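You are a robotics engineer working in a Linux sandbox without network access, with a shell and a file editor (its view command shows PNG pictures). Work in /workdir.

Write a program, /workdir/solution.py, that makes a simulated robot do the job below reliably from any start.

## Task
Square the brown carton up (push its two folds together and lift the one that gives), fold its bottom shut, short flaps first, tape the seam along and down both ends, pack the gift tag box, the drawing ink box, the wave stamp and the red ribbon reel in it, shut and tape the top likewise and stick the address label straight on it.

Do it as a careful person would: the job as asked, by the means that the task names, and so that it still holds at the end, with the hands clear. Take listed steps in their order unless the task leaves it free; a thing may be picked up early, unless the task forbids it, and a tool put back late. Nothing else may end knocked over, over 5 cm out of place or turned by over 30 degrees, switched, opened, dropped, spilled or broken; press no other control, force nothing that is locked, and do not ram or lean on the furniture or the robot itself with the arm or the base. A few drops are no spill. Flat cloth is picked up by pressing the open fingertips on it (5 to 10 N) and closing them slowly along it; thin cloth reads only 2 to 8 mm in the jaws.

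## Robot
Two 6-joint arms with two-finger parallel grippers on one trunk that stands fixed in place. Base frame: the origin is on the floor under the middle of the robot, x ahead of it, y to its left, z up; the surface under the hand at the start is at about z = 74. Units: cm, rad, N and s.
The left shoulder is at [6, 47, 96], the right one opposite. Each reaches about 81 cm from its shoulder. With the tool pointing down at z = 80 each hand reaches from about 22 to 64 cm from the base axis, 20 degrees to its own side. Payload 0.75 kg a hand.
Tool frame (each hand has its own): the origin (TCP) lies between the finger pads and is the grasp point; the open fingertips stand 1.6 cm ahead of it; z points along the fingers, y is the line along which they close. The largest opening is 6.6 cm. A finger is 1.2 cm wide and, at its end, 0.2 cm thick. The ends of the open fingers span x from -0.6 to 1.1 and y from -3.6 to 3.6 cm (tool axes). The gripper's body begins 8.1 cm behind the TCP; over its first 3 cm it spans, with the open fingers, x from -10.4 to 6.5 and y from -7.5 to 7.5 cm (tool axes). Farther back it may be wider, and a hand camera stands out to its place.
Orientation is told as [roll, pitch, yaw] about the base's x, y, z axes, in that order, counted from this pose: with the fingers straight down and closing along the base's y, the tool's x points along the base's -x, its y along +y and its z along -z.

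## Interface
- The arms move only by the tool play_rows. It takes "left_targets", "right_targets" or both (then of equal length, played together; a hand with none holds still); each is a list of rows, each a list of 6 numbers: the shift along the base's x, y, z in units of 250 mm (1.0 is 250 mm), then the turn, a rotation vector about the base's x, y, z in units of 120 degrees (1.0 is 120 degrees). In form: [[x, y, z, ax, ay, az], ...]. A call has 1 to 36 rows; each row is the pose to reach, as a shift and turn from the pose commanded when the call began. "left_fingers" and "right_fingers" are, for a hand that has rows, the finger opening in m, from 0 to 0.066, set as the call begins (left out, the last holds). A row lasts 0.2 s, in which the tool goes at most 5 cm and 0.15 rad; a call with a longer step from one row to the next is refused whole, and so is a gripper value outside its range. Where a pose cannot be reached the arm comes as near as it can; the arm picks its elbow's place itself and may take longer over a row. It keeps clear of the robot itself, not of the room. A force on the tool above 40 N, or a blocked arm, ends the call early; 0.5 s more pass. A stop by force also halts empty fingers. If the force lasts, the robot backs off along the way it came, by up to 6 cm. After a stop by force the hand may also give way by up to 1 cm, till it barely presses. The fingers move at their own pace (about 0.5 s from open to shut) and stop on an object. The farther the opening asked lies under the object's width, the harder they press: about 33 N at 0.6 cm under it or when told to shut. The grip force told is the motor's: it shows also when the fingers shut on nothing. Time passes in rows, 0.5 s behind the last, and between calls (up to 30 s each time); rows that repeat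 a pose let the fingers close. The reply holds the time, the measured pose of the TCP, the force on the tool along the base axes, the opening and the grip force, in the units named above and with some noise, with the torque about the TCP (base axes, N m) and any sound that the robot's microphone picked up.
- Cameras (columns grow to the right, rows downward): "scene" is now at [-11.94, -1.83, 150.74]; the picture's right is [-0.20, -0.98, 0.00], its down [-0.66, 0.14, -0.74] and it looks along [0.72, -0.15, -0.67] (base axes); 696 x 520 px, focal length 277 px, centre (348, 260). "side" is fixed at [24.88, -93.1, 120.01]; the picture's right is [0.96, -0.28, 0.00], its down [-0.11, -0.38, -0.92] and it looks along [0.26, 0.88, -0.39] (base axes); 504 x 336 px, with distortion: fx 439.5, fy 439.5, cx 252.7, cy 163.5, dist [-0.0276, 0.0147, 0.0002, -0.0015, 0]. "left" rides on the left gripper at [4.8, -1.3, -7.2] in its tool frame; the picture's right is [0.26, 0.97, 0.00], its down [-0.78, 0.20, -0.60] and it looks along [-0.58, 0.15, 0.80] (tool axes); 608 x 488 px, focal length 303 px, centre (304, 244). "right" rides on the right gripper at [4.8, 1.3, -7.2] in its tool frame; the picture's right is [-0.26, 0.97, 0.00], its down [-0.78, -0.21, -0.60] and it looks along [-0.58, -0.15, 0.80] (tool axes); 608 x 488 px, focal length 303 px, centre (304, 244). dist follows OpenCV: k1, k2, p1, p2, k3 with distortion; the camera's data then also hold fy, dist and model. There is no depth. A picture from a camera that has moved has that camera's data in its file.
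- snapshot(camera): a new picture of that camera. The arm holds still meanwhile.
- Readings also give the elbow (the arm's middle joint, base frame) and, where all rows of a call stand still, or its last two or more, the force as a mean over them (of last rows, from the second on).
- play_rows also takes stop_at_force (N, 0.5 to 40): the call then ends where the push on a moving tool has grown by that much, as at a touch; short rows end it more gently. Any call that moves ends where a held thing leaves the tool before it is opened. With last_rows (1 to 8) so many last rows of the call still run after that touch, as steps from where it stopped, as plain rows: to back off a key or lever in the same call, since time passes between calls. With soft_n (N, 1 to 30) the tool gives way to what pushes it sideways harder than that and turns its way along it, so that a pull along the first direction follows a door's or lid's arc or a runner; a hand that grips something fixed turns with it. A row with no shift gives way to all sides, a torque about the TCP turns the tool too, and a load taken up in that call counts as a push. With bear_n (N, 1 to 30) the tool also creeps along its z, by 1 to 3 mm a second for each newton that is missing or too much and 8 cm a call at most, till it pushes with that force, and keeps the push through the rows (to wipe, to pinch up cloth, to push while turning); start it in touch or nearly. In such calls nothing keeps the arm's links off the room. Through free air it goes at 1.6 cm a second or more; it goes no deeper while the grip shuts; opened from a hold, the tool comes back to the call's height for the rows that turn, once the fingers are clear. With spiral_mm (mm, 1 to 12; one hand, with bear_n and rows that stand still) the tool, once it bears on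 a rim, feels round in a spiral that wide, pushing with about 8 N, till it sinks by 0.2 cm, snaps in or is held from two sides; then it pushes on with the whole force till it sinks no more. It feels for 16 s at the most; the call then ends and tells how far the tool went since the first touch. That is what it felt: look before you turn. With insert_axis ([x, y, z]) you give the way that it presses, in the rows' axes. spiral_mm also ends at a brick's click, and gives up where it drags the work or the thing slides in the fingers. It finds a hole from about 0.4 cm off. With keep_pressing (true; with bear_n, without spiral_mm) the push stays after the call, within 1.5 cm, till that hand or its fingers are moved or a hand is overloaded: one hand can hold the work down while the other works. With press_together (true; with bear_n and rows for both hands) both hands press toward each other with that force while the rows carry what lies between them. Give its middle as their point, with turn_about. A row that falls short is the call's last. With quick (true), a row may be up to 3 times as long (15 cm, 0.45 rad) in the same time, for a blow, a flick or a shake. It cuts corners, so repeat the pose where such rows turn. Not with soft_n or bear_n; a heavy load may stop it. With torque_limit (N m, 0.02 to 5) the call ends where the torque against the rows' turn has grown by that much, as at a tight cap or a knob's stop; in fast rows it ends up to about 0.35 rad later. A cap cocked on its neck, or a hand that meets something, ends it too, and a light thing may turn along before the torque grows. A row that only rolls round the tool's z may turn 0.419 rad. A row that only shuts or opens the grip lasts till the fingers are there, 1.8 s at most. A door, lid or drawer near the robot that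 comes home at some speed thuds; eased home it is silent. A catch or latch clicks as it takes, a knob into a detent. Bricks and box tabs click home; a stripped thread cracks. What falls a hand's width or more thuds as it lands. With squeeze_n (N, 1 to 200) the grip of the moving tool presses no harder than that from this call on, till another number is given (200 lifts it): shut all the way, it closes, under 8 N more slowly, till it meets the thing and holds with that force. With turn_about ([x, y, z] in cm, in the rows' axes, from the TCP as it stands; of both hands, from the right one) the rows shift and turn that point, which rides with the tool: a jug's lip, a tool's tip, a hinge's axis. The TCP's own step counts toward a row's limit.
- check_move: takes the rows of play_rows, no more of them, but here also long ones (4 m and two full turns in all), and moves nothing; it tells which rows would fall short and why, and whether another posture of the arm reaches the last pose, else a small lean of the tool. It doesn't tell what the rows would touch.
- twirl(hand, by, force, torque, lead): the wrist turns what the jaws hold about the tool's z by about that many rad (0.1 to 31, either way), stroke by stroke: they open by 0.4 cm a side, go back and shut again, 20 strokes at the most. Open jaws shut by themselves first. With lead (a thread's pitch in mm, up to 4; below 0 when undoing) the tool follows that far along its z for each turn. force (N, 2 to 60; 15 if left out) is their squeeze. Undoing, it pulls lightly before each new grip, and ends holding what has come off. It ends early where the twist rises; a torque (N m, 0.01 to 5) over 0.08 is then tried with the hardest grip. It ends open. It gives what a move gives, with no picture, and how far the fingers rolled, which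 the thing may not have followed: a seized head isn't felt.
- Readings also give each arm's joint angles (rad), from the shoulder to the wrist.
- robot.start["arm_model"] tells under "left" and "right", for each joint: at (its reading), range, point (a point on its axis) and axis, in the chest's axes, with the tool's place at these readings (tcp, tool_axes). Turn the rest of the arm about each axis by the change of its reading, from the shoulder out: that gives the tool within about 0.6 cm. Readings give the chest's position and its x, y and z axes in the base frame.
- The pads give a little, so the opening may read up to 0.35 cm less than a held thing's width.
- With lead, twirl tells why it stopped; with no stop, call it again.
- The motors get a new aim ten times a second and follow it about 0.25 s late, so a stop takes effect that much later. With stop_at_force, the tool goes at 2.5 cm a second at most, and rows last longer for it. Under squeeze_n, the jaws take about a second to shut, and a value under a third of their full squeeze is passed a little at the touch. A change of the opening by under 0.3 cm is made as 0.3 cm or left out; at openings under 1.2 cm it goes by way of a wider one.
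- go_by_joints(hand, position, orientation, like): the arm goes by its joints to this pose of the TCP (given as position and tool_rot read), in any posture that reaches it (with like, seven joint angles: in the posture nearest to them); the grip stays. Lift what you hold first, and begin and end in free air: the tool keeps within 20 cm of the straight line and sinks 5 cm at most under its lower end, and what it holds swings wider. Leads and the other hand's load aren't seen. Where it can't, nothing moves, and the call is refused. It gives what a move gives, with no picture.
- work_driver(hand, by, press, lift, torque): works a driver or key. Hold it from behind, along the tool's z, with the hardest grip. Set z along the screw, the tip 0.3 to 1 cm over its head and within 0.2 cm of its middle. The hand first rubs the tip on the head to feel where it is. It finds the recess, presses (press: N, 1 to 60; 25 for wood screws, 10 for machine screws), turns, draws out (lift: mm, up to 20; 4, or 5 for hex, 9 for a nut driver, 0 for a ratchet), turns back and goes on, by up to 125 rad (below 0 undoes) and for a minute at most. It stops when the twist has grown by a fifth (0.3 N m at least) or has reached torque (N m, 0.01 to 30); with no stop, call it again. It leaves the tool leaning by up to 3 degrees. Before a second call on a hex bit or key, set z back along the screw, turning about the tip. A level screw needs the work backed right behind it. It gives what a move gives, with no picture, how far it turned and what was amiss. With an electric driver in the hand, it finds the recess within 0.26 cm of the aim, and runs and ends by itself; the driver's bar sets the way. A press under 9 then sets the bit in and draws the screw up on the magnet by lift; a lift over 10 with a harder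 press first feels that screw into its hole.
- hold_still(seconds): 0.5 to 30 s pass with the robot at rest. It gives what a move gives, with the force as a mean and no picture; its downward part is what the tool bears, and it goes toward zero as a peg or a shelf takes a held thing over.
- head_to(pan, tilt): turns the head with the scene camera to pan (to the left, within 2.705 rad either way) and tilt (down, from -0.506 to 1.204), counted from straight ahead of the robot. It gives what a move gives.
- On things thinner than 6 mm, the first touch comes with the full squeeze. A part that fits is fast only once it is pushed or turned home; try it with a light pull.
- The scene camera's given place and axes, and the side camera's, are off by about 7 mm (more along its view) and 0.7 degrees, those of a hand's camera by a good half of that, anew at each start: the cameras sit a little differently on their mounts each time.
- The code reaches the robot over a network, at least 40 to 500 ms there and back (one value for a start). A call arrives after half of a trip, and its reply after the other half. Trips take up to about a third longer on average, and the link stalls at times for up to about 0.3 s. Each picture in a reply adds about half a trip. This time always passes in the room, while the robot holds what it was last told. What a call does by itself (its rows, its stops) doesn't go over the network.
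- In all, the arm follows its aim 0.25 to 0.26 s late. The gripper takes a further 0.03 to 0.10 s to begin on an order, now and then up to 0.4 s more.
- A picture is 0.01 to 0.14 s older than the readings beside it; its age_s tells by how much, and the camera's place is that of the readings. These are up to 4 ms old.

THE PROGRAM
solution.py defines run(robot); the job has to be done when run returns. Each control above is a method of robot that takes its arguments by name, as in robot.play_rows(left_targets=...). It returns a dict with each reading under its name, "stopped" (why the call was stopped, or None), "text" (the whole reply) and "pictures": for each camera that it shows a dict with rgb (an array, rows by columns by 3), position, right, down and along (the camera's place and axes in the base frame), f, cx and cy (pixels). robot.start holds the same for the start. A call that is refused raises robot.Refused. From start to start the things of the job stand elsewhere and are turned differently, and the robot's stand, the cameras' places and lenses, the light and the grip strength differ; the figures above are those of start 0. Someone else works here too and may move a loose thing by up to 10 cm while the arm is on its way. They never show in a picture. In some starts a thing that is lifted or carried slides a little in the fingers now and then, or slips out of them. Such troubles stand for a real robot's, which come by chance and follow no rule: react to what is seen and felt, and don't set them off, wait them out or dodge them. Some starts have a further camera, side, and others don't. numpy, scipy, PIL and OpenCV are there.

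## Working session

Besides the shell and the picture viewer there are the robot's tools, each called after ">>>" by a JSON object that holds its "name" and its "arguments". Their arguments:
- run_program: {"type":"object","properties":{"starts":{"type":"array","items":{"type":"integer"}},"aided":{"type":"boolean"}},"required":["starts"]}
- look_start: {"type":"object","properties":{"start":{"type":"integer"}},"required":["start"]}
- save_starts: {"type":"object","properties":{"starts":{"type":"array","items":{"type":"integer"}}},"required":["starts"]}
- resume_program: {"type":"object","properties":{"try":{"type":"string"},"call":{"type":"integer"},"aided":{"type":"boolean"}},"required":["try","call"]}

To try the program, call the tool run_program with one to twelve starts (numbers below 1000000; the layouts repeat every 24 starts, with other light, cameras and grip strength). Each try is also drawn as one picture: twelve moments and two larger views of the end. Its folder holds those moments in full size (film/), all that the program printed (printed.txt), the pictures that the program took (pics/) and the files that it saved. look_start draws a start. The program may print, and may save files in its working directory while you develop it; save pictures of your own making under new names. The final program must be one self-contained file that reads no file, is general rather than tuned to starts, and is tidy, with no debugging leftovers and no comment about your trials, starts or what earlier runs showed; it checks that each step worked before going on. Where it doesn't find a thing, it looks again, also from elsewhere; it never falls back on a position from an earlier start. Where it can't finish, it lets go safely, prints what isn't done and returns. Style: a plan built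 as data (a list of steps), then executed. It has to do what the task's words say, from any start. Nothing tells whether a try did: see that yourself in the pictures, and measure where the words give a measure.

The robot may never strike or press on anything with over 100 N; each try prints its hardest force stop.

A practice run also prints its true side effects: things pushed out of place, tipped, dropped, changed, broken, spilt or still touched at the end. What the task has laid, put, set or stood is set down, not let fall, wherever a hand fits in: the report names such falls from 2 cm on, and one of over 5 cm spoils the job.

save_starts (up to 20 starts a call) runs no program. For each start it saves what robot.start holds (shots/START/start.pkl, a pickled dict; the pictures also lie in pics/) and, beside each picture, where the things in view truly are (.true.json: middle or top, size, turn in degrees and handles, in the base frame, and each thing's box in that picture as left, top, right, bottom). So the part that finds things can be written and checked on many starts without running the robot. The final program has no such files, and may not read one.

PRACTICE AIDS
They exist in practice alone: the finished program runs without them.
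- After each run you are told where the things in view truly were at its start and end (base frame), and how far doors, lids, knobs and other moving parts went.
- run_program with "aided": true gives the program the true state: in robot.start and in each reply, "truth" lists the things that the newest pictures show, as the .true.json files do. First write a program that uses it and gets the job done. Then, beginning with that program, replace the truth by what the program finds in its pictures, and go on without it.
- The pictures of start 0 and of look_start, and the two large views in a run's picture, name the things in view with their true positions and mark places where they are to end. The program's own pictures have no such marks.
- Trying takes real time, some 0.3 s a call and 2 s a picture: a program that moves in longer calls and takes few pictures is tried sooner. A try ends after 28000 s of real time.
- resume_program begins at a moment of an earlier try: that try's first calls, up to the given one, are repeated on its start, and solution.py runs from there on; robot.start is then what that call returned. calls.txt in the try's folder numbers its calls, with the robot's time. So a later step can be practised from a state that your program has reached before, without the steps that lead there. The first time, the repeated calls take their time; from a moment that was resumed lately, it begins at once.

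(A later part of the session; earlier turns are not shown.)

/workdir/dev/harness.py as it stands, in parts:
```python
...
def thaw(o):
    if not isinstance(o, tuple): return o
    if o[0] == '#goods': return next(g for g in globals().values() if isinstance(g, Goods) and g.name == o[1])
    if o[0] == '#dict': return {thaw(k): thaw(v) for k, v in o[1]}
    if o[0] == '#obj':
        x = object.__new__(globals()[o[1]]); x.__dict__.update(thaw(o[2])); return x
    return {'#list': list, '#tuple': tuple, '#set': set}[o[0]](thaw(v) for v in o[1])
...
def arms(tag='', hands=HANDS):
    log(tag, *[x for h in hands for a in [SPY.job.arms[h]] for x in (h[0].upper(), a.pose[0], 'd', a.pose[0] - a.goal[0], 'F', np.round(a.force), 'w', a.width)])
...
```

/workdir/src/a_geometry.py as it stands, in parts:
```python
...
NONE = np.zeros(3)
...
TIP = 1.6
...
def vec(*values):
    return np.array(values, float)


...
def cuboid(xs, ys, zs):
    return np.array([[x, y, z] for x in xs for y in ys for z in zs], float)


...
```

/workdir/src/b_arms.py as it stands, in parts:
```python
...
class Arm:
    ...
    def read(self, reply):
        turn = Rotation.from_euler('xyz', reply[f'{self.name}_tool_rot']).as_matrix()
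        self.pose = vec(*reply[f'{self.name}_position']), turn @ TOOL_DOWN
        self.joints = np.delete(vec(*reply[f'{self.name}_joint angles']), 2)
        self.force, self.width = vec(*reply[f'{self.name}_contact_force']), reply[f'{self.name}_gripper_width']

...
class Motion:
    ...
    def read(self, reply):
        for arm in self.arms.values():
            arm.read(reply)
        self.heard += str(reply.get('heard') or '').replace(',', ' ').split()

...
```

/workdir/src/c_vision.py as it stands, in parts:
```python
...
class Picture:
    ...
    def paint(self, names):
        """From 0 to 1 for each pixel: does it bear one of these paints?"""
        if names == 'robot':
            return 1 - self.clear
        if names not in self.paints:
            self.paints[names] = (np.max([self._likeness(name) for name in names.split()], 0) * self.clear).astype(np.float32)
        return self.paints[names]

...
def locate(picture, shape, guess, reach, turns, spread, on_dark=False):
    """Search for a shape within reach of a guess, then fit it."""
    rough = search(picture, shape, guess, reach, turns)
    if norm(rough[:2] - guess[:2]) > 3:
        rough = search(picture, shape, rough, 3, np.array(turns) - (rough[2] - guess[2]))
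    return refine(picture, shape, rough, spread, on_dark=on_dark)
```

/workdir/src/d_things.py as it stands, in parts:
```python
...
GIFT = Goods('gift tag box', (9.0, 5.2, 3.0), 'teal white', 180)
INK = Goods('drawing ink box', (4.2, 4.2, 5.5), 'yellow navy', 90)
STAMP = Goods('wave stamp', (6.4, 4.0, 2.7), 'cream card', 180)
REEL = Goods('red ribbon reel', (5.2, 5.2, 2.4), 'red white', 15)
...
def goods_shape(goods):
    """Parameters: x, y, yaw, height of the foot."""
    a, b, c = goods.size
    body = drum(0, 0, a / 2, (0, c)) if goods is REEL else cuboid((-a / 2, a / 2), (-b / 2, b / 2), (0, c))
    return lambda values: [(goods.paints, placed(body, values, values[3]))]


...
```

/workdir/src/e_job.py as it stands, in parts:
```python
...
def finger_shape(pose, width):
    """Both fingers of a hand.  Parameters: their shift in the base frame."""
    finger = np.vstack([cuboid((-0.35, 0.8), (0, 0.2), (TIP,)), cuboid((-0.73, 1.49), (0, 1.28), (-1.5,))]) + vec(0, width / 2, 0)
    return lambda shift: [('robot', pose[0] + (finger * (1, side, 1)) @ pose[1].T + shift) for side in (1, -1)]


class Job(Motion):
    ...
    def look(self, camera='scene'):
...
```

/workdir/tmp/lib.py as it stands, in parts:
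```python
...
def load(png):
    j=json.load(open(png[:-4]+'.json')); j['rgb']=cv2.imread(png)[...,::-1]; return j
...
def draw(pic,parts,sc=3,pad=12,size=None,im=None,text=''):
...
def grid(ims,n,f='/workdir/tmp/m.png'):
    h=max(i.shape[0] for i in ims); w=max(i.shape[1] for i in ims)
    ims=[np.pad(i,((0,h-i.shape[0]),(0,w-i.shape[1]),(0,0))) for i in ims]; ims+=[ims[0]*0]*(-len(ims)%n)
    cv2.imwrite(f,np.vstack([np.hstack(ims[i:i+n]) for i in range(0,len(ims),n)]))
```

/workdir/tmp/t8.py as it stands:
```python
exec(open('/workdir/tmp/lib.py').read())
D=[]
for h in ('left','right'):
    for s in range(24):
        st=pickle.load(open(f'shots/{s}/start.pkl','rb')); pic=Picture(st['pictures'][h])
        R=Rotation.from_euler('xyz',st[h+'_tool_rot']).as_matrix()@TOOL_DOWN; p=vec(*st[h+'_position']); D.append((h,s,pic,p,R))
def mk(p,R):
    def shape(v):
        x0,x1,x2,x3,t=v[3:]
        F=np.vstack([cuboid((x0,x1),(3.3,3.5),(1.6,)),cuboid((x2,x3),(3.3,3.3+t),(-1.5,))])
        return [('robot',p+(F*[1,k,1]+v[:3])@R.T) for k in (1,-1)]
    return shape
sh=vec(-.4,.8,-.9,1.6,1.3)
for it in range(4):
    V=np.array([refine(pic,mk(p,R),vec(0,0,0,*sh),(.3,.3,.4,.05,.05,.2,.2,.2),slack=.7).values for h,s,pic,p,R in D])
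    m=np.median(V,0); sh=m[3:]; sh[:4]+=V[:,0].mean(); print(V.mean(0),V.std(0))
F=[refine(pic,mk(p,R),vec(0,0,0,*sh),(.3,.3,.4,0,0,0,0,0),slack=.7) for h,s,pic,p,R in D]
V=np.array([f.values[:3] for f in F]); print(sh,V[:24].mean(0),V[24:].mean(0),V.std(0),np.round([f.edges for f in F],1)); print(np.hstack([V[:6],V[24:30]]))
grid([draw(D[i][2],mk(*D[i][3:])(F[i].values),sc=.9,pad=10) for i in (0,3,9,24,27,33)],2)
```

>>> {"name": "run_program", "arguments": {"starts": [0,6], "aided": true}}

```text
start 0: the program ran to its end; ended at 33 s after 27 calls; force stops 0; side effects: none; picture: runs/064_start0/film.png
truly, at the start (base frame, cm): gift tag box middle [37.2, 4.9, 75.5], turned -83.0 degrees; brown carton inside top [41.5, -15.5, 81.3], turned -102.0 degrees; drawing ink box middle [35.5, 14.3, 76.7], turned -104.0 degrees; wave stamp middle [50.5, 0.3, 75.3], turned -180.0 degrees; red ribbon reel middle [46.3, 13.1, 75.2], turned 11.0 degrees; address label middle [63.5, 6.5, 81.5], turned -89.0 degrees; brown carton back bottom flap middle [34.5, -28.3, 75.1], turned to 0.0 degrees (shut 90.0, open 0.0); brown carton right bottom flap middle [34.3, -31.3, 74.4], turned to -0.0 degrees (shut 90.0, open 0.0); brown carton back wall middle [43.0, -30.1, 75.1], turned to 178.0 degrees (shut 90.0, open 0.0); brown carton front bottom flap middle [37.4, -14.6, 74.2], turned to 0.0 degrees (shut 90.0, open 0.0); brown carton left bottom flap middle [38.4, -11.8, 74.8], turned to 0.0 degrees (shut 90.0, open 0.0); brown carton right wall middle [42.3, -33.0, 74.4], turned to 2.0 degrees (shut 90.0, open 0.0); brown carton left wall middle [46.4, -13.4, 74.8], turned to 2.0 degrees (shut 90.0, open 0.0); brown carton back top flap middle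 [51.4, -31.8, 75.1], turned to 0.0 degrees (shut 90.0, open 0.0); brown carton right top flap middle [50.4, -34.7, 74.4], turned to -0.0 degrees (shut 90.0, open 0.0); brown carton front top flap middle [54.3, -18.2, 74.2], turned to 0.0 degrees (shut 90.0, open 0.0)
truly, at the end (base frame, cm): gift tag box middle [37.2, 4.9, 75.5], turned -83.0 degrees; brown carton inside top [41.5, -15.5, 81.3], turned -102.0 degrees; drawing ink box middle [35.5, 14.3, 76.7], turned -104.0 degrees; wave stamp middle [50.5, 0.3, 75.3], turned -180.0 degrees; red ribbon reel middle [46.3, 13.1, 75.2], turned 11.0 degrees; address label middle [63.5, 6.5, 81.5], turned -89.0 degrees; brown carton right wall middle [42.3, -33.0, 74.4], turned to 2.0 degrees (shut 90.0, open 0.0); brown carton right bottom flap middle [34.3, -31.3, 74.4], turned to -0.0 degrees (shut 90.0, open 0.0); brown carton back wall middle [43.0, -30.1, 75.1], turned to 178.0 degrees (shut 90.0, open 0.0); brown carton back bottom flap middle [34.5, -28.3, 75.1], turned to 0.0 degrees (shut 90.0, open 0.0); brown carton right top flap middle [50.4, -34.7, 74.4], turned to -0.0 degrees (shut 90.0, open 0.0); blue tape gun middle [56.1, -51.3, 76.9], turned -2.0 degrees; brown carton back top flap middle [51.4, -31.8, 75.1], turned to 0.0 degrees (shut 90.0, open 0.0); brown carton front bottom flap middle [37.4, -14.6, 74.2], turned to 0.0 degrees (shut 90.0, open 0.0)
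truly, parts that move: brown carton back bottom flap turns from 90 (shut) to 0 (open) degrees: 0 at the start, 0 to 0 on the way, 0 at the end; brown carton right bottom flap turns from 90 (shut) to 0 (open) degrees: -0 at the start, -0 to -0 on the way, -0 at the end; brown carton back wall turns from 90 (shut) to 0 (open) degrees: 178 at the start, 178 to 178 on the way, 178 at the end; brown carton front bottom flap turns from 90 (shut) to 0 (open) degrees: 0 at the start, 0 to 0 on the way, 0 at the end; brown carton left bottom flap turns from 90 (shut) to 0 (open) degrees: 0 at the start, 0 to 0 on the way, 0 at the end; brown carton right wall turns from 90 (shut) to 0 (open) degrees: 2 at the start, 2 to 2 on the way, 2 at the end; brown carton left wall turns from 90 (shut) to 0 (open) degrees: 2 at the start, 2 to 2 on the way, 2 at the end; brown carton back top flap turns from 90 (shut) to 0 (open) degrees: 0 at the start, 0 to 0 on the way, 0 at the end
#22 t31 sight the cameras
57.5 0.839314911666803 every row is in reach
58.5 0.7247495481107982 every row is in reach
59.3 0.6114896810805885 every row is in reach
60 0.4776849835238681 every row is in reach
60.4 0.35749136198574183 right hand would fall short: row 1 (row 1: joint 2 at its end (1 is at the shoulder); short by 0.7 cm and 0.0 rad; no clear postur
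pictures 7

start 6: the program ran to its end; ended at 29 s after 29 calls; force stops 0; side effects: none; picture: runs/064_start6/film.png
truly, at the start (base frame, cm): gift tag box middle [40.8, 2.2, 75.5], turned -110.0 degrees; brown carton inside top [42.3, -15.5, 81.3], turned -95.0 degrees; drawing ink box middle [40.2, 15.6, 76.7], turned -73.0 degrees; wave stamp middle [52.3, 5.2, 75.3], turned 59.0 degrees; red ribbon reel middle [48.2, 15.3, 75.2], turned -74.0 degrees; address label middle [64.0, 10.6, 81.5], turned -106.0 degrees; brown carton left bottom flap middle [38.8, -12.2, 74.8], turned to 0.0 degrees (shut 90.0, open 0.0); brown carton front bottom flap middle [38.2, -15.1, 74.2], turned to 0.0 degrees (shut 90.0, open 0.0); brown carton back bottom flap middle [36.9, -29.1, 75.1], turned to 0.0 degrees (shut 90.0, open 0.0); brown carton left wall middle [47.0, -12.9, 74.8], turned to 2.0 degrees (shut 90.0, open 0.0); brown carton right bottom flap middle [37.0, -32.1, 74.4], turned to -0.0 degrees (shut 90.0, open 0.0); brown carton back wall middle [45.5, -29.9, 75.1], turned to 178.0 degrees (shut 90.0, open 0.0); brown carton right wall middle [45.2, -32.9, 74.4], turned to 2.0 degrees (shut 90.0, open 0.0); brown carton left top flap middle [55.2, -13.7, 74.8], turned to 0.0 degrees (shut 90.0, open 0.0); brown carton front top flap middle [55.4, -16.7, 74.2], turned to 0.0 degrees (shut 90.0, open 0.0); brown carton back top flap middle [54.1, -30.6, 75.1], turned to 0.0 degrees (shut 90.0, open 0.0)
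truly, at the end (base frame, cm): gift tag box middle [40.8, 2.2, 75.5], turned -110.0 degrees; brown carton inside top [42.3, -15.5, 81.3], turned -95.0 degrees; drawing ink box middle [40.2, 15.6, 76.7], turned -73.0 degrees; wave stamp middle [52.3, 5.2, 75.3], turned 59.0 degrees; red ribbon reel middle [48.2, 15.3, 75.2], turned -74.0 degrees; address label middle [64.0, 10.6, 81.5], turned -106.0 degrees; brown carton right bottom flap middle [37.0, -32.1, 74.4], turned to -0.0 degrees (shut 90.0, open 0.0); blue tape gun middle [55.3, -50.2, 76.9], turned 31.0 degrees; brown carton right wall middle [45.2, -32.9, 74.4], turned to 2.0 degrees (shut 90.0, open 0.0); brown carton back bottom flap middle [36.9, -29.1, 75.1], turned to 0.0 degrees (shut 90.0, open 0.0); brown carton back wall middle [45.5, -29.9, 75.1], turned to 178.0 degrees (shut 90.0, open 0.0); brown carton right top flap middle [53.4, -33.6, 74.4], turned to -0.0 degrees (shut 90.0, open 0.0); brown carton back top flap middle [54.1, -30.6, 75.1], turned to 0.0 degrees (shut 90.0, open 0.0); brown carton front bottom flap middle [38.2, -15.1, 74.2], turned to 0.0 degrees (shut 90.0, open 0.0); label feeder middle [66.5, 9.9, 77.7], turned -106.0 degrees
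truly, parts that move: brown carton left bottom flap turns from 90 (shut) to 0 (open) degrees: 0 at the start, 0 to 0 on the way, 0 at the end; brown carton front bottom flap turns from 90 (shut) to 0 (open) degrees: 0 at the start, 0 to 0 on the way, 0 at the end; brown carton back bottom flap turns from 90 (shut) to 0 (open) degrees: 0 at the start, 0 to 0 on the way, 0 at the end; brown carton left wall turns from 90 (shut) to 0 (open) degrees: 2 at the start, 2 to 2 on the way, 2 at the end; brown carton right bottom flap turns from 90 (shut) to 0 (open) degrees: -0 at the start, -0 to -0 on the way, -0 at the end; brown carton back wall turns from 90 (shut) to 0 (open) degrees: 178 at the start, 178 to 178 on the way, 178 at the end; brown carton right wall turns from 90 (shut) to 0 (open) degrees: 2 at the start, 2 to 2 on the way, 2 at the end; brown carton left top flap turns from 90 (shut) to 0 (open) degrees: 0 at the start, 0 to 0 on the way, 0 at the end
#24 t28 sight the cameras
57.5 0.839314911666803 every row is in reach
58.5 0.7247495481107982 every row is in reach
59.3 0.6114896810805885 every row is in reach
60 0.4776849835238681 right hand would fall short: row 1 (row 1: joint 2 at its end (1 is at the shoulder); short by 0.3 cm and 0.0 rad; no clear postur
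60.4 0.35749136198574183 right hand would fall short: row 1 (row 1: joint 2 at its end (1 is at the shoulder); short by 0.8 cm and 0.017 rad; no clear post
pictures 7
```

```bash
cd /workdir; cat >> tmp/lib.py <<'EOF'
exec(open('/workdir/dev/harness.py').read())
def rundir(r,s=None):
    L=sorted(glob.glob('/workdir/runs/%s_start%s'%('*' if r=='l' else '%03d'%int(r),'*' if s is None else s)))
    return L[-1]
def shots(r,s=None,cam=None,step=None):
    d=rundir(r,s); S=pickle.load(open(d+'/shots.pkl','rb')); fs=sorted(f for f in glob.glob(d+'/pics/*.png') if not f.split('/')[-1].startswith('000'))
    for e,f in zip(S,fs[-len(S):] if len(fs)>len(S) else fs): e['file']=f
    return [e for e in S if (cam is None or e['camera']==cam) and (step is None or step in e['step'])]
def replay(e):
    class Rb:
        def snapshot(s,camera):
            return dict(pictures={camera:dict(e['raw'],rgb=cv2.imread(e['file'])[...,::-1])})
    job=object.__new__(Job); job.__dict__.update(thaw(e['job'])); job.left,job.right=job.arms['left'],job.arms['right']; job.robot=Rb()
    return job,job.look(e['camera'])
def log(*a): print(*[np.round(x,1) if isinstance(x,(float,np.ndarray)) else x for x in a])
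np.set_printoptions(precision=2)
EOF
ls runs/064_start0/pics | head -30 | tr '\n' ' '
cat > tmp/t.py <<'EOF'
exec(open('/workdir/tmp/lib.py').read())
ims=[]
for s in (0,6):
    for e in shots(64,s)[:6]:
        job,pic=replay(e)
        parts=[p for a in job.arms.values() for p in finger_shape(a.pose,a.width)(NONE)]
        ims.append(draw(pic,parts,pad=22,size=390))
grid(ims,4)
EOF
python3 tmp/t.py
```

```text
000_left.json 000_left.png 000_right.json 000_right.png 000_scene.json 000_scene.png 000_side.json 000_side.png 006_scene.json 006_scene.png 008_scene.json 008_scene.png 011_scene.json 011_scene.png 013_scene.json 013_scene.png 019_scene.json 019_scene.png 021_scene.json 021_scene.png 025_scene.json 025_scene.png 
```

View /workdir/tmp/m.png

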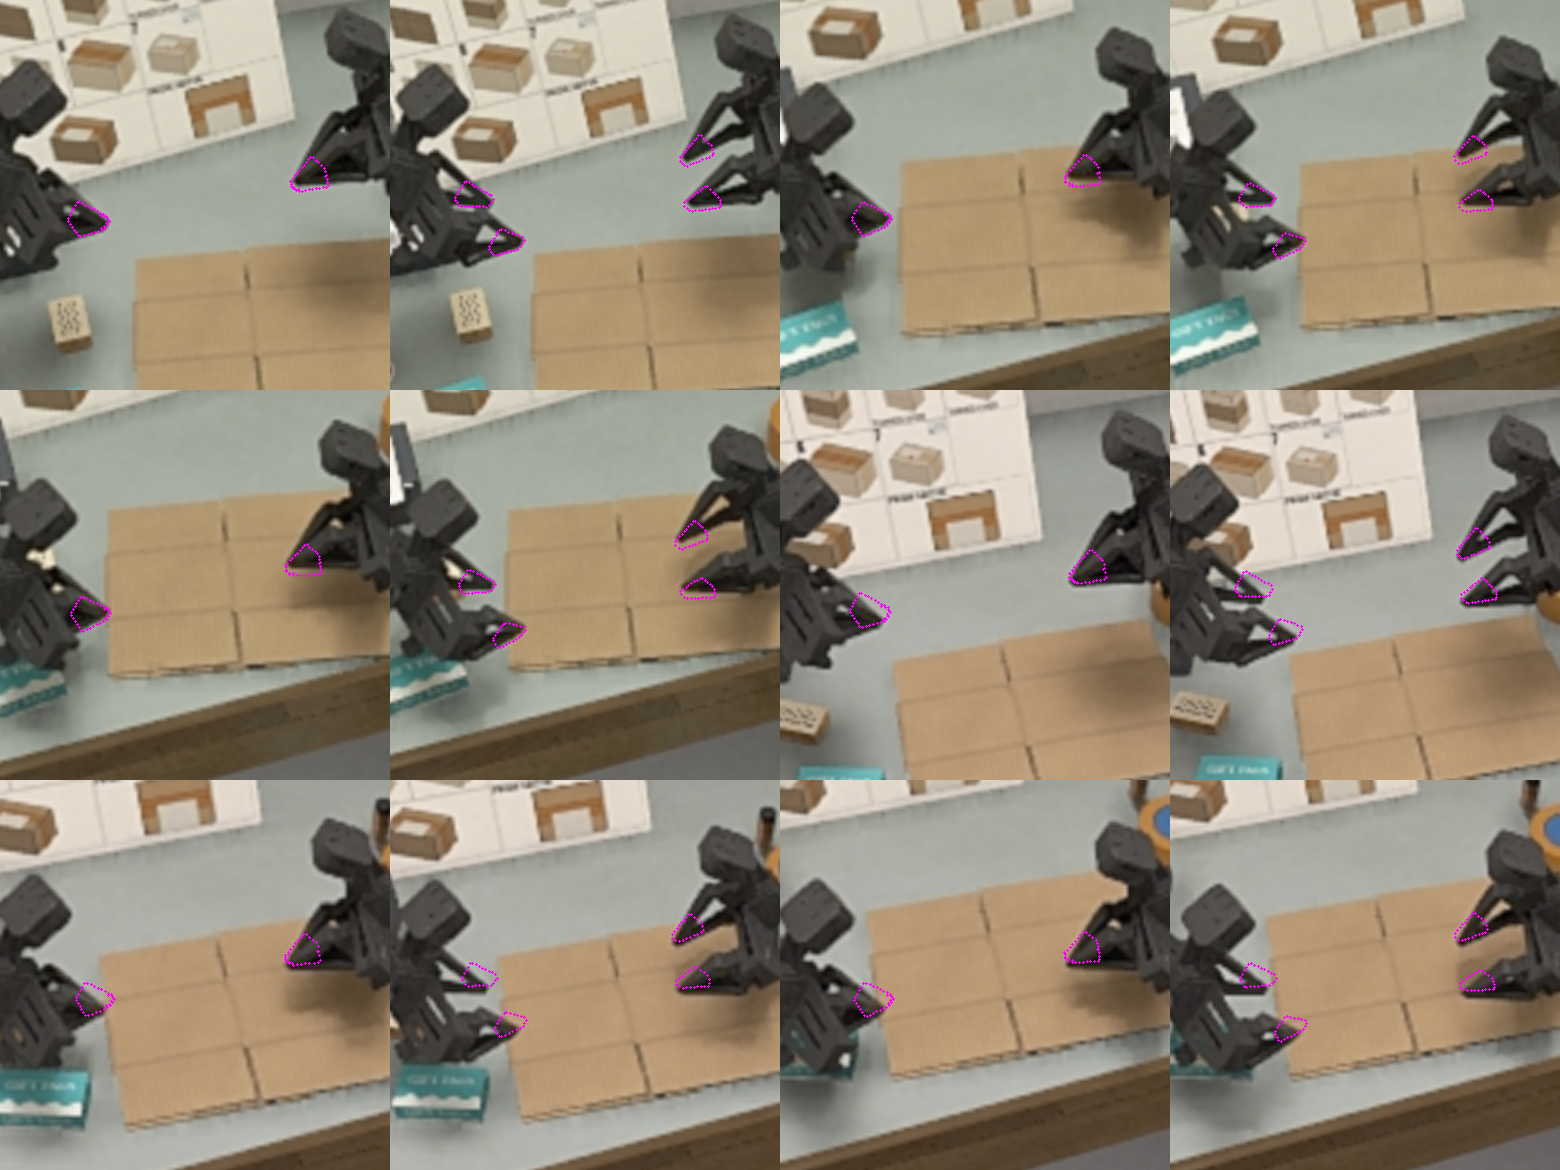

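```bash
cd /workdir; cat > tmp/t.py <<'EOF'
exec(open('/workdir/tmp/lib.py').read())
def finger_shape(pose, width):
    finger = np.vstack([cuboid((-0.35, 0.8), (0, 0.2), (TIP,)), cuboid((-0.73, 1.49), (0, 1.28), (-1.5,))]) + vec(0, width / 2, 0)
    return lambda v: [('robot', vec(v[0],v[1],v[3]) + (finger * (1, side, 1)) @ pose[1].T) for side in (1, -1)]
ims=[]
for s in (0,6):
    S=shots(64,s)
    for e in S[:6]:
        job,pic=replay(e); o=[]; parts=[]
        for a in job.arms.values():
            sh=finger_shape(a.pose,a.width); g=vec(*a.pose[0][:2],0,a.pose[0][2])
            f=locate(pic,sh,g,3.5,[0],(1,1,0,0)); o+=[f.values[:2]-g[:2],round(f.edges,2),round(f.fill,2)]; parts+=sh(f.values)
        print(s,*o); ims.append(draw(pic,parts,pad=12,size=390))
    job,pic=replay(S[6]); T=S[6]['truth']
    for g in (GIFT,INK,STAMP,REEL):
        f=locate(pic,goods_shape(g),vec(48,0,0,74),26,range(0,g.period,15),(2,2,15*(g is not REEL),0)); print('   ',g.name,f.values[:2]-T[g.name]['centre'][:2])
    f=locate(pic,tube_shape,vec(48,-14,0,2),14,range(-40,41,5),(2,2,6,0)); print('    carton',f.values[:2]-T['brown carton']['centre'][:2],f.values[2]-90-T['brown carton']['yaw'])
grid(ims[::2]+ims[3::6],4)
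EOF
python3 tmp/t.py
```

```text
0 [-0.14  0.02] 0.93 0.84 [ 0.59 -0.33] 0.93 0.86
0 [ 0.07 -0.01] 1.0 0.72 [ 0.58 -0.34] 0.98 0.83
0 [2.19 1.11] 0.87 0.93 [ 1.3  -1.97] 0.5 0.93
0 [ 0.2  -0.05] 0.76 0.65 [ 1.34 -1.14] 0.7 0.61
0 [2.04 0.9 ] 0.84 0.94 [ 1.42 -1.3 ] 0.65 0.79
0 [ 0.41 -0.01] 0.71 0.65 [ 1.59 -2.06] 0.76 0.54
    gift tag box [ 0.2  -0.36]
    drawing ink box [ 0.41 -0.41]
    wave stamp [ 0.21 -0.25]
    red ribbon reel [ 0.47 -0.37]Traceback (most recent call last):
  File "/workdir/tmp/t.py", line 17, in <module>
    f=locate(pic,tube_shape,vec(48,-14,0,2),14,range(-40,41,5),(2,2,6,0)); print('    carton',f.values[:2]-T['brown carton']['centre'][:2],f.values[2]-90-T['brown carton']['yaw'])
                                                                                                           ~^^^^^^^^^^^^^^^^
KeyError: 'brown carton'
```

```bash
cd /workdir; cat > tmp/t2.py <<'EOF'
exec(open('/workdir/tmp/lib.py').read())
ims=[]
for s in (0,6):
    for e in shots(64,s)[2:4]:
        job,pic=replay(e)
        parts=[p for a in job.arms.values() for p in finger_shape(a.pose,a.width)(NONE)]
        ims.append(draw(pic,parts,pad=12,size=330,im=pic.paint('robot'))); ims.append(draw(pic,parts,pad=12,size=330,im=pic.light))
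grid(ims,4)
EOF
python3 tmp/t2.py
```

```text
(no output)
```

View /workdir/tmp/m.png

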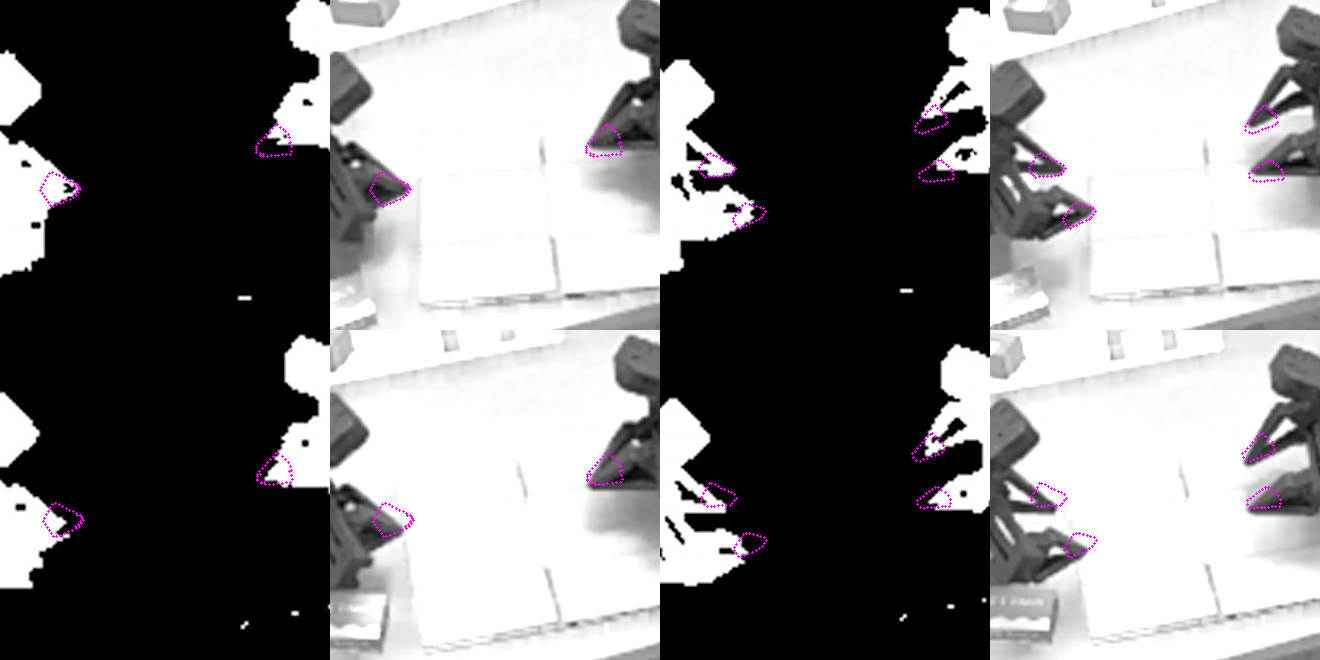

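```bash
cd /workdir; sed -i "s/            return 1 - self.clear$/            return ramp(self.light, 0.85, 0.4)/" src/c_vision.py; sed -i "s/; print('    carton'.*//" tmp/t.py; python3 tmp/t.py; python3 tmp/t8.py 2>&1 | tail -12
```

```text
0 [-0.16 -0.01] 0.97 0.89 [ 0.59 -0.33] 0.93 0.89
0 [ 0.07 -0.06] 0.98 0.81 [ 0.57 -0.33] 0.98 0.86
0 [0.2  0.01] 0.91 0.92 [ 3.39 -2.66] 0.79 0.94
0 [ 0.28 -0.03] 0.95 0.83 [ 0.78 -0.3 ] 0.92 0.84
0 [ 0.32 -0.06] 0.91 0.92 [ 0.82 -0.35] 0.96 0.9
0 [ 0.35 -0.04] 0.89 0.83 [ 0.88 -0.3 ] 0.86 0.88
    gift tag box [ 0.2  -0.36]
    drawing ink box [ 0.41 -0.41]
    wave stamp [ 0.21 -0.25]
    red ribbon reel [ 0.47 -0.37]
6 [-0.83  0.8 ] 0.93 0.9 [-0.53  0.31] 0.96 0.87
6 [-0.8   0.75] 0.93 0.83 [-0.45  0.29] 0.93 0.87
6 [-0.96  0.99] 0.91 0.9 [-0.78  0.24] 0.9 0.93
6 [-0.91  0.92] 0.98 0.81 [-0.71  0.24] 0.95 0.86
6 [-0.89  0.86] 0.92 0.91 [-0.86  0.18] 0.91 0.94
6 [-0.97  0.8 ] 0.9 0.82 [-0.84  0.19] 0.88 0.88
    gift tag box [-0.98  0.92]
    drawing ink box [-1.08  1.05]
    wave stamp [-0.87  1.17]
    red ribbon reel [-0.89  1.15]
[ 0.12 -0.02 -0.1  -0.39  0.8  -0.81  1.5   1.27] [0.28 0.18 0.25 0.   0.01 0.05 0.02 0.03]
[ 0.   -0.02 -0.07 -0.26  0.91 -0.65  1.6   1.26] [0.28 0.18 0.28 0.   0.01 0.05 0.01 0.04]
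[-0.   -0.02 -0.05 -0.25  0.91 -0.63  1.6   1.25] [0.28 0.18 0.29 0.   0.01 0.04 0.01 0.03]
[ 0.   -0.02 -0.04 -0.24  0.9  -0.63  1.6   1.25] [0.28 0.18 0.29 0.   0.01 0.04 0.02 0.03]
[-0.24  0.9  -0.62  1.6   1.25] [ 0.02 -0.05 -0.1 ] [-0.02 -0.01  0.04] [0.29 0.18 0.31] [1.  1.  1.  1.  1.  0.6 0.7 1.  1.  1.  1.  1.  1.  1.  0.8 1.  1.  1.  1.  1.  0.9 1.  1.  0.8 1.  1.  0.9 1.  1.  0.9 1.  1.  1.  1.  1.  1.  1.  0.9 1.  1.  1.  1.
 1.  1.  1.  1.  1.  1. ]
[[ 0.35 -0.24 -0.46 -0.1  -0.28  0.04]
 [-0.06 -0.05  0.02  0.09  0.08 -0.23]
 [ 0.31 -0.02 -0.09  0.04 -0.13  0.05]
 [-0.17  0.14 -0.12  0.15  0.2  -0.2 ]
 [ 0.09 -0.2   0.02 -0.63  0.26  0.24]
 [ 0.17  0.01 -0.26 -0.28 -0.37  0.1 ]]
```

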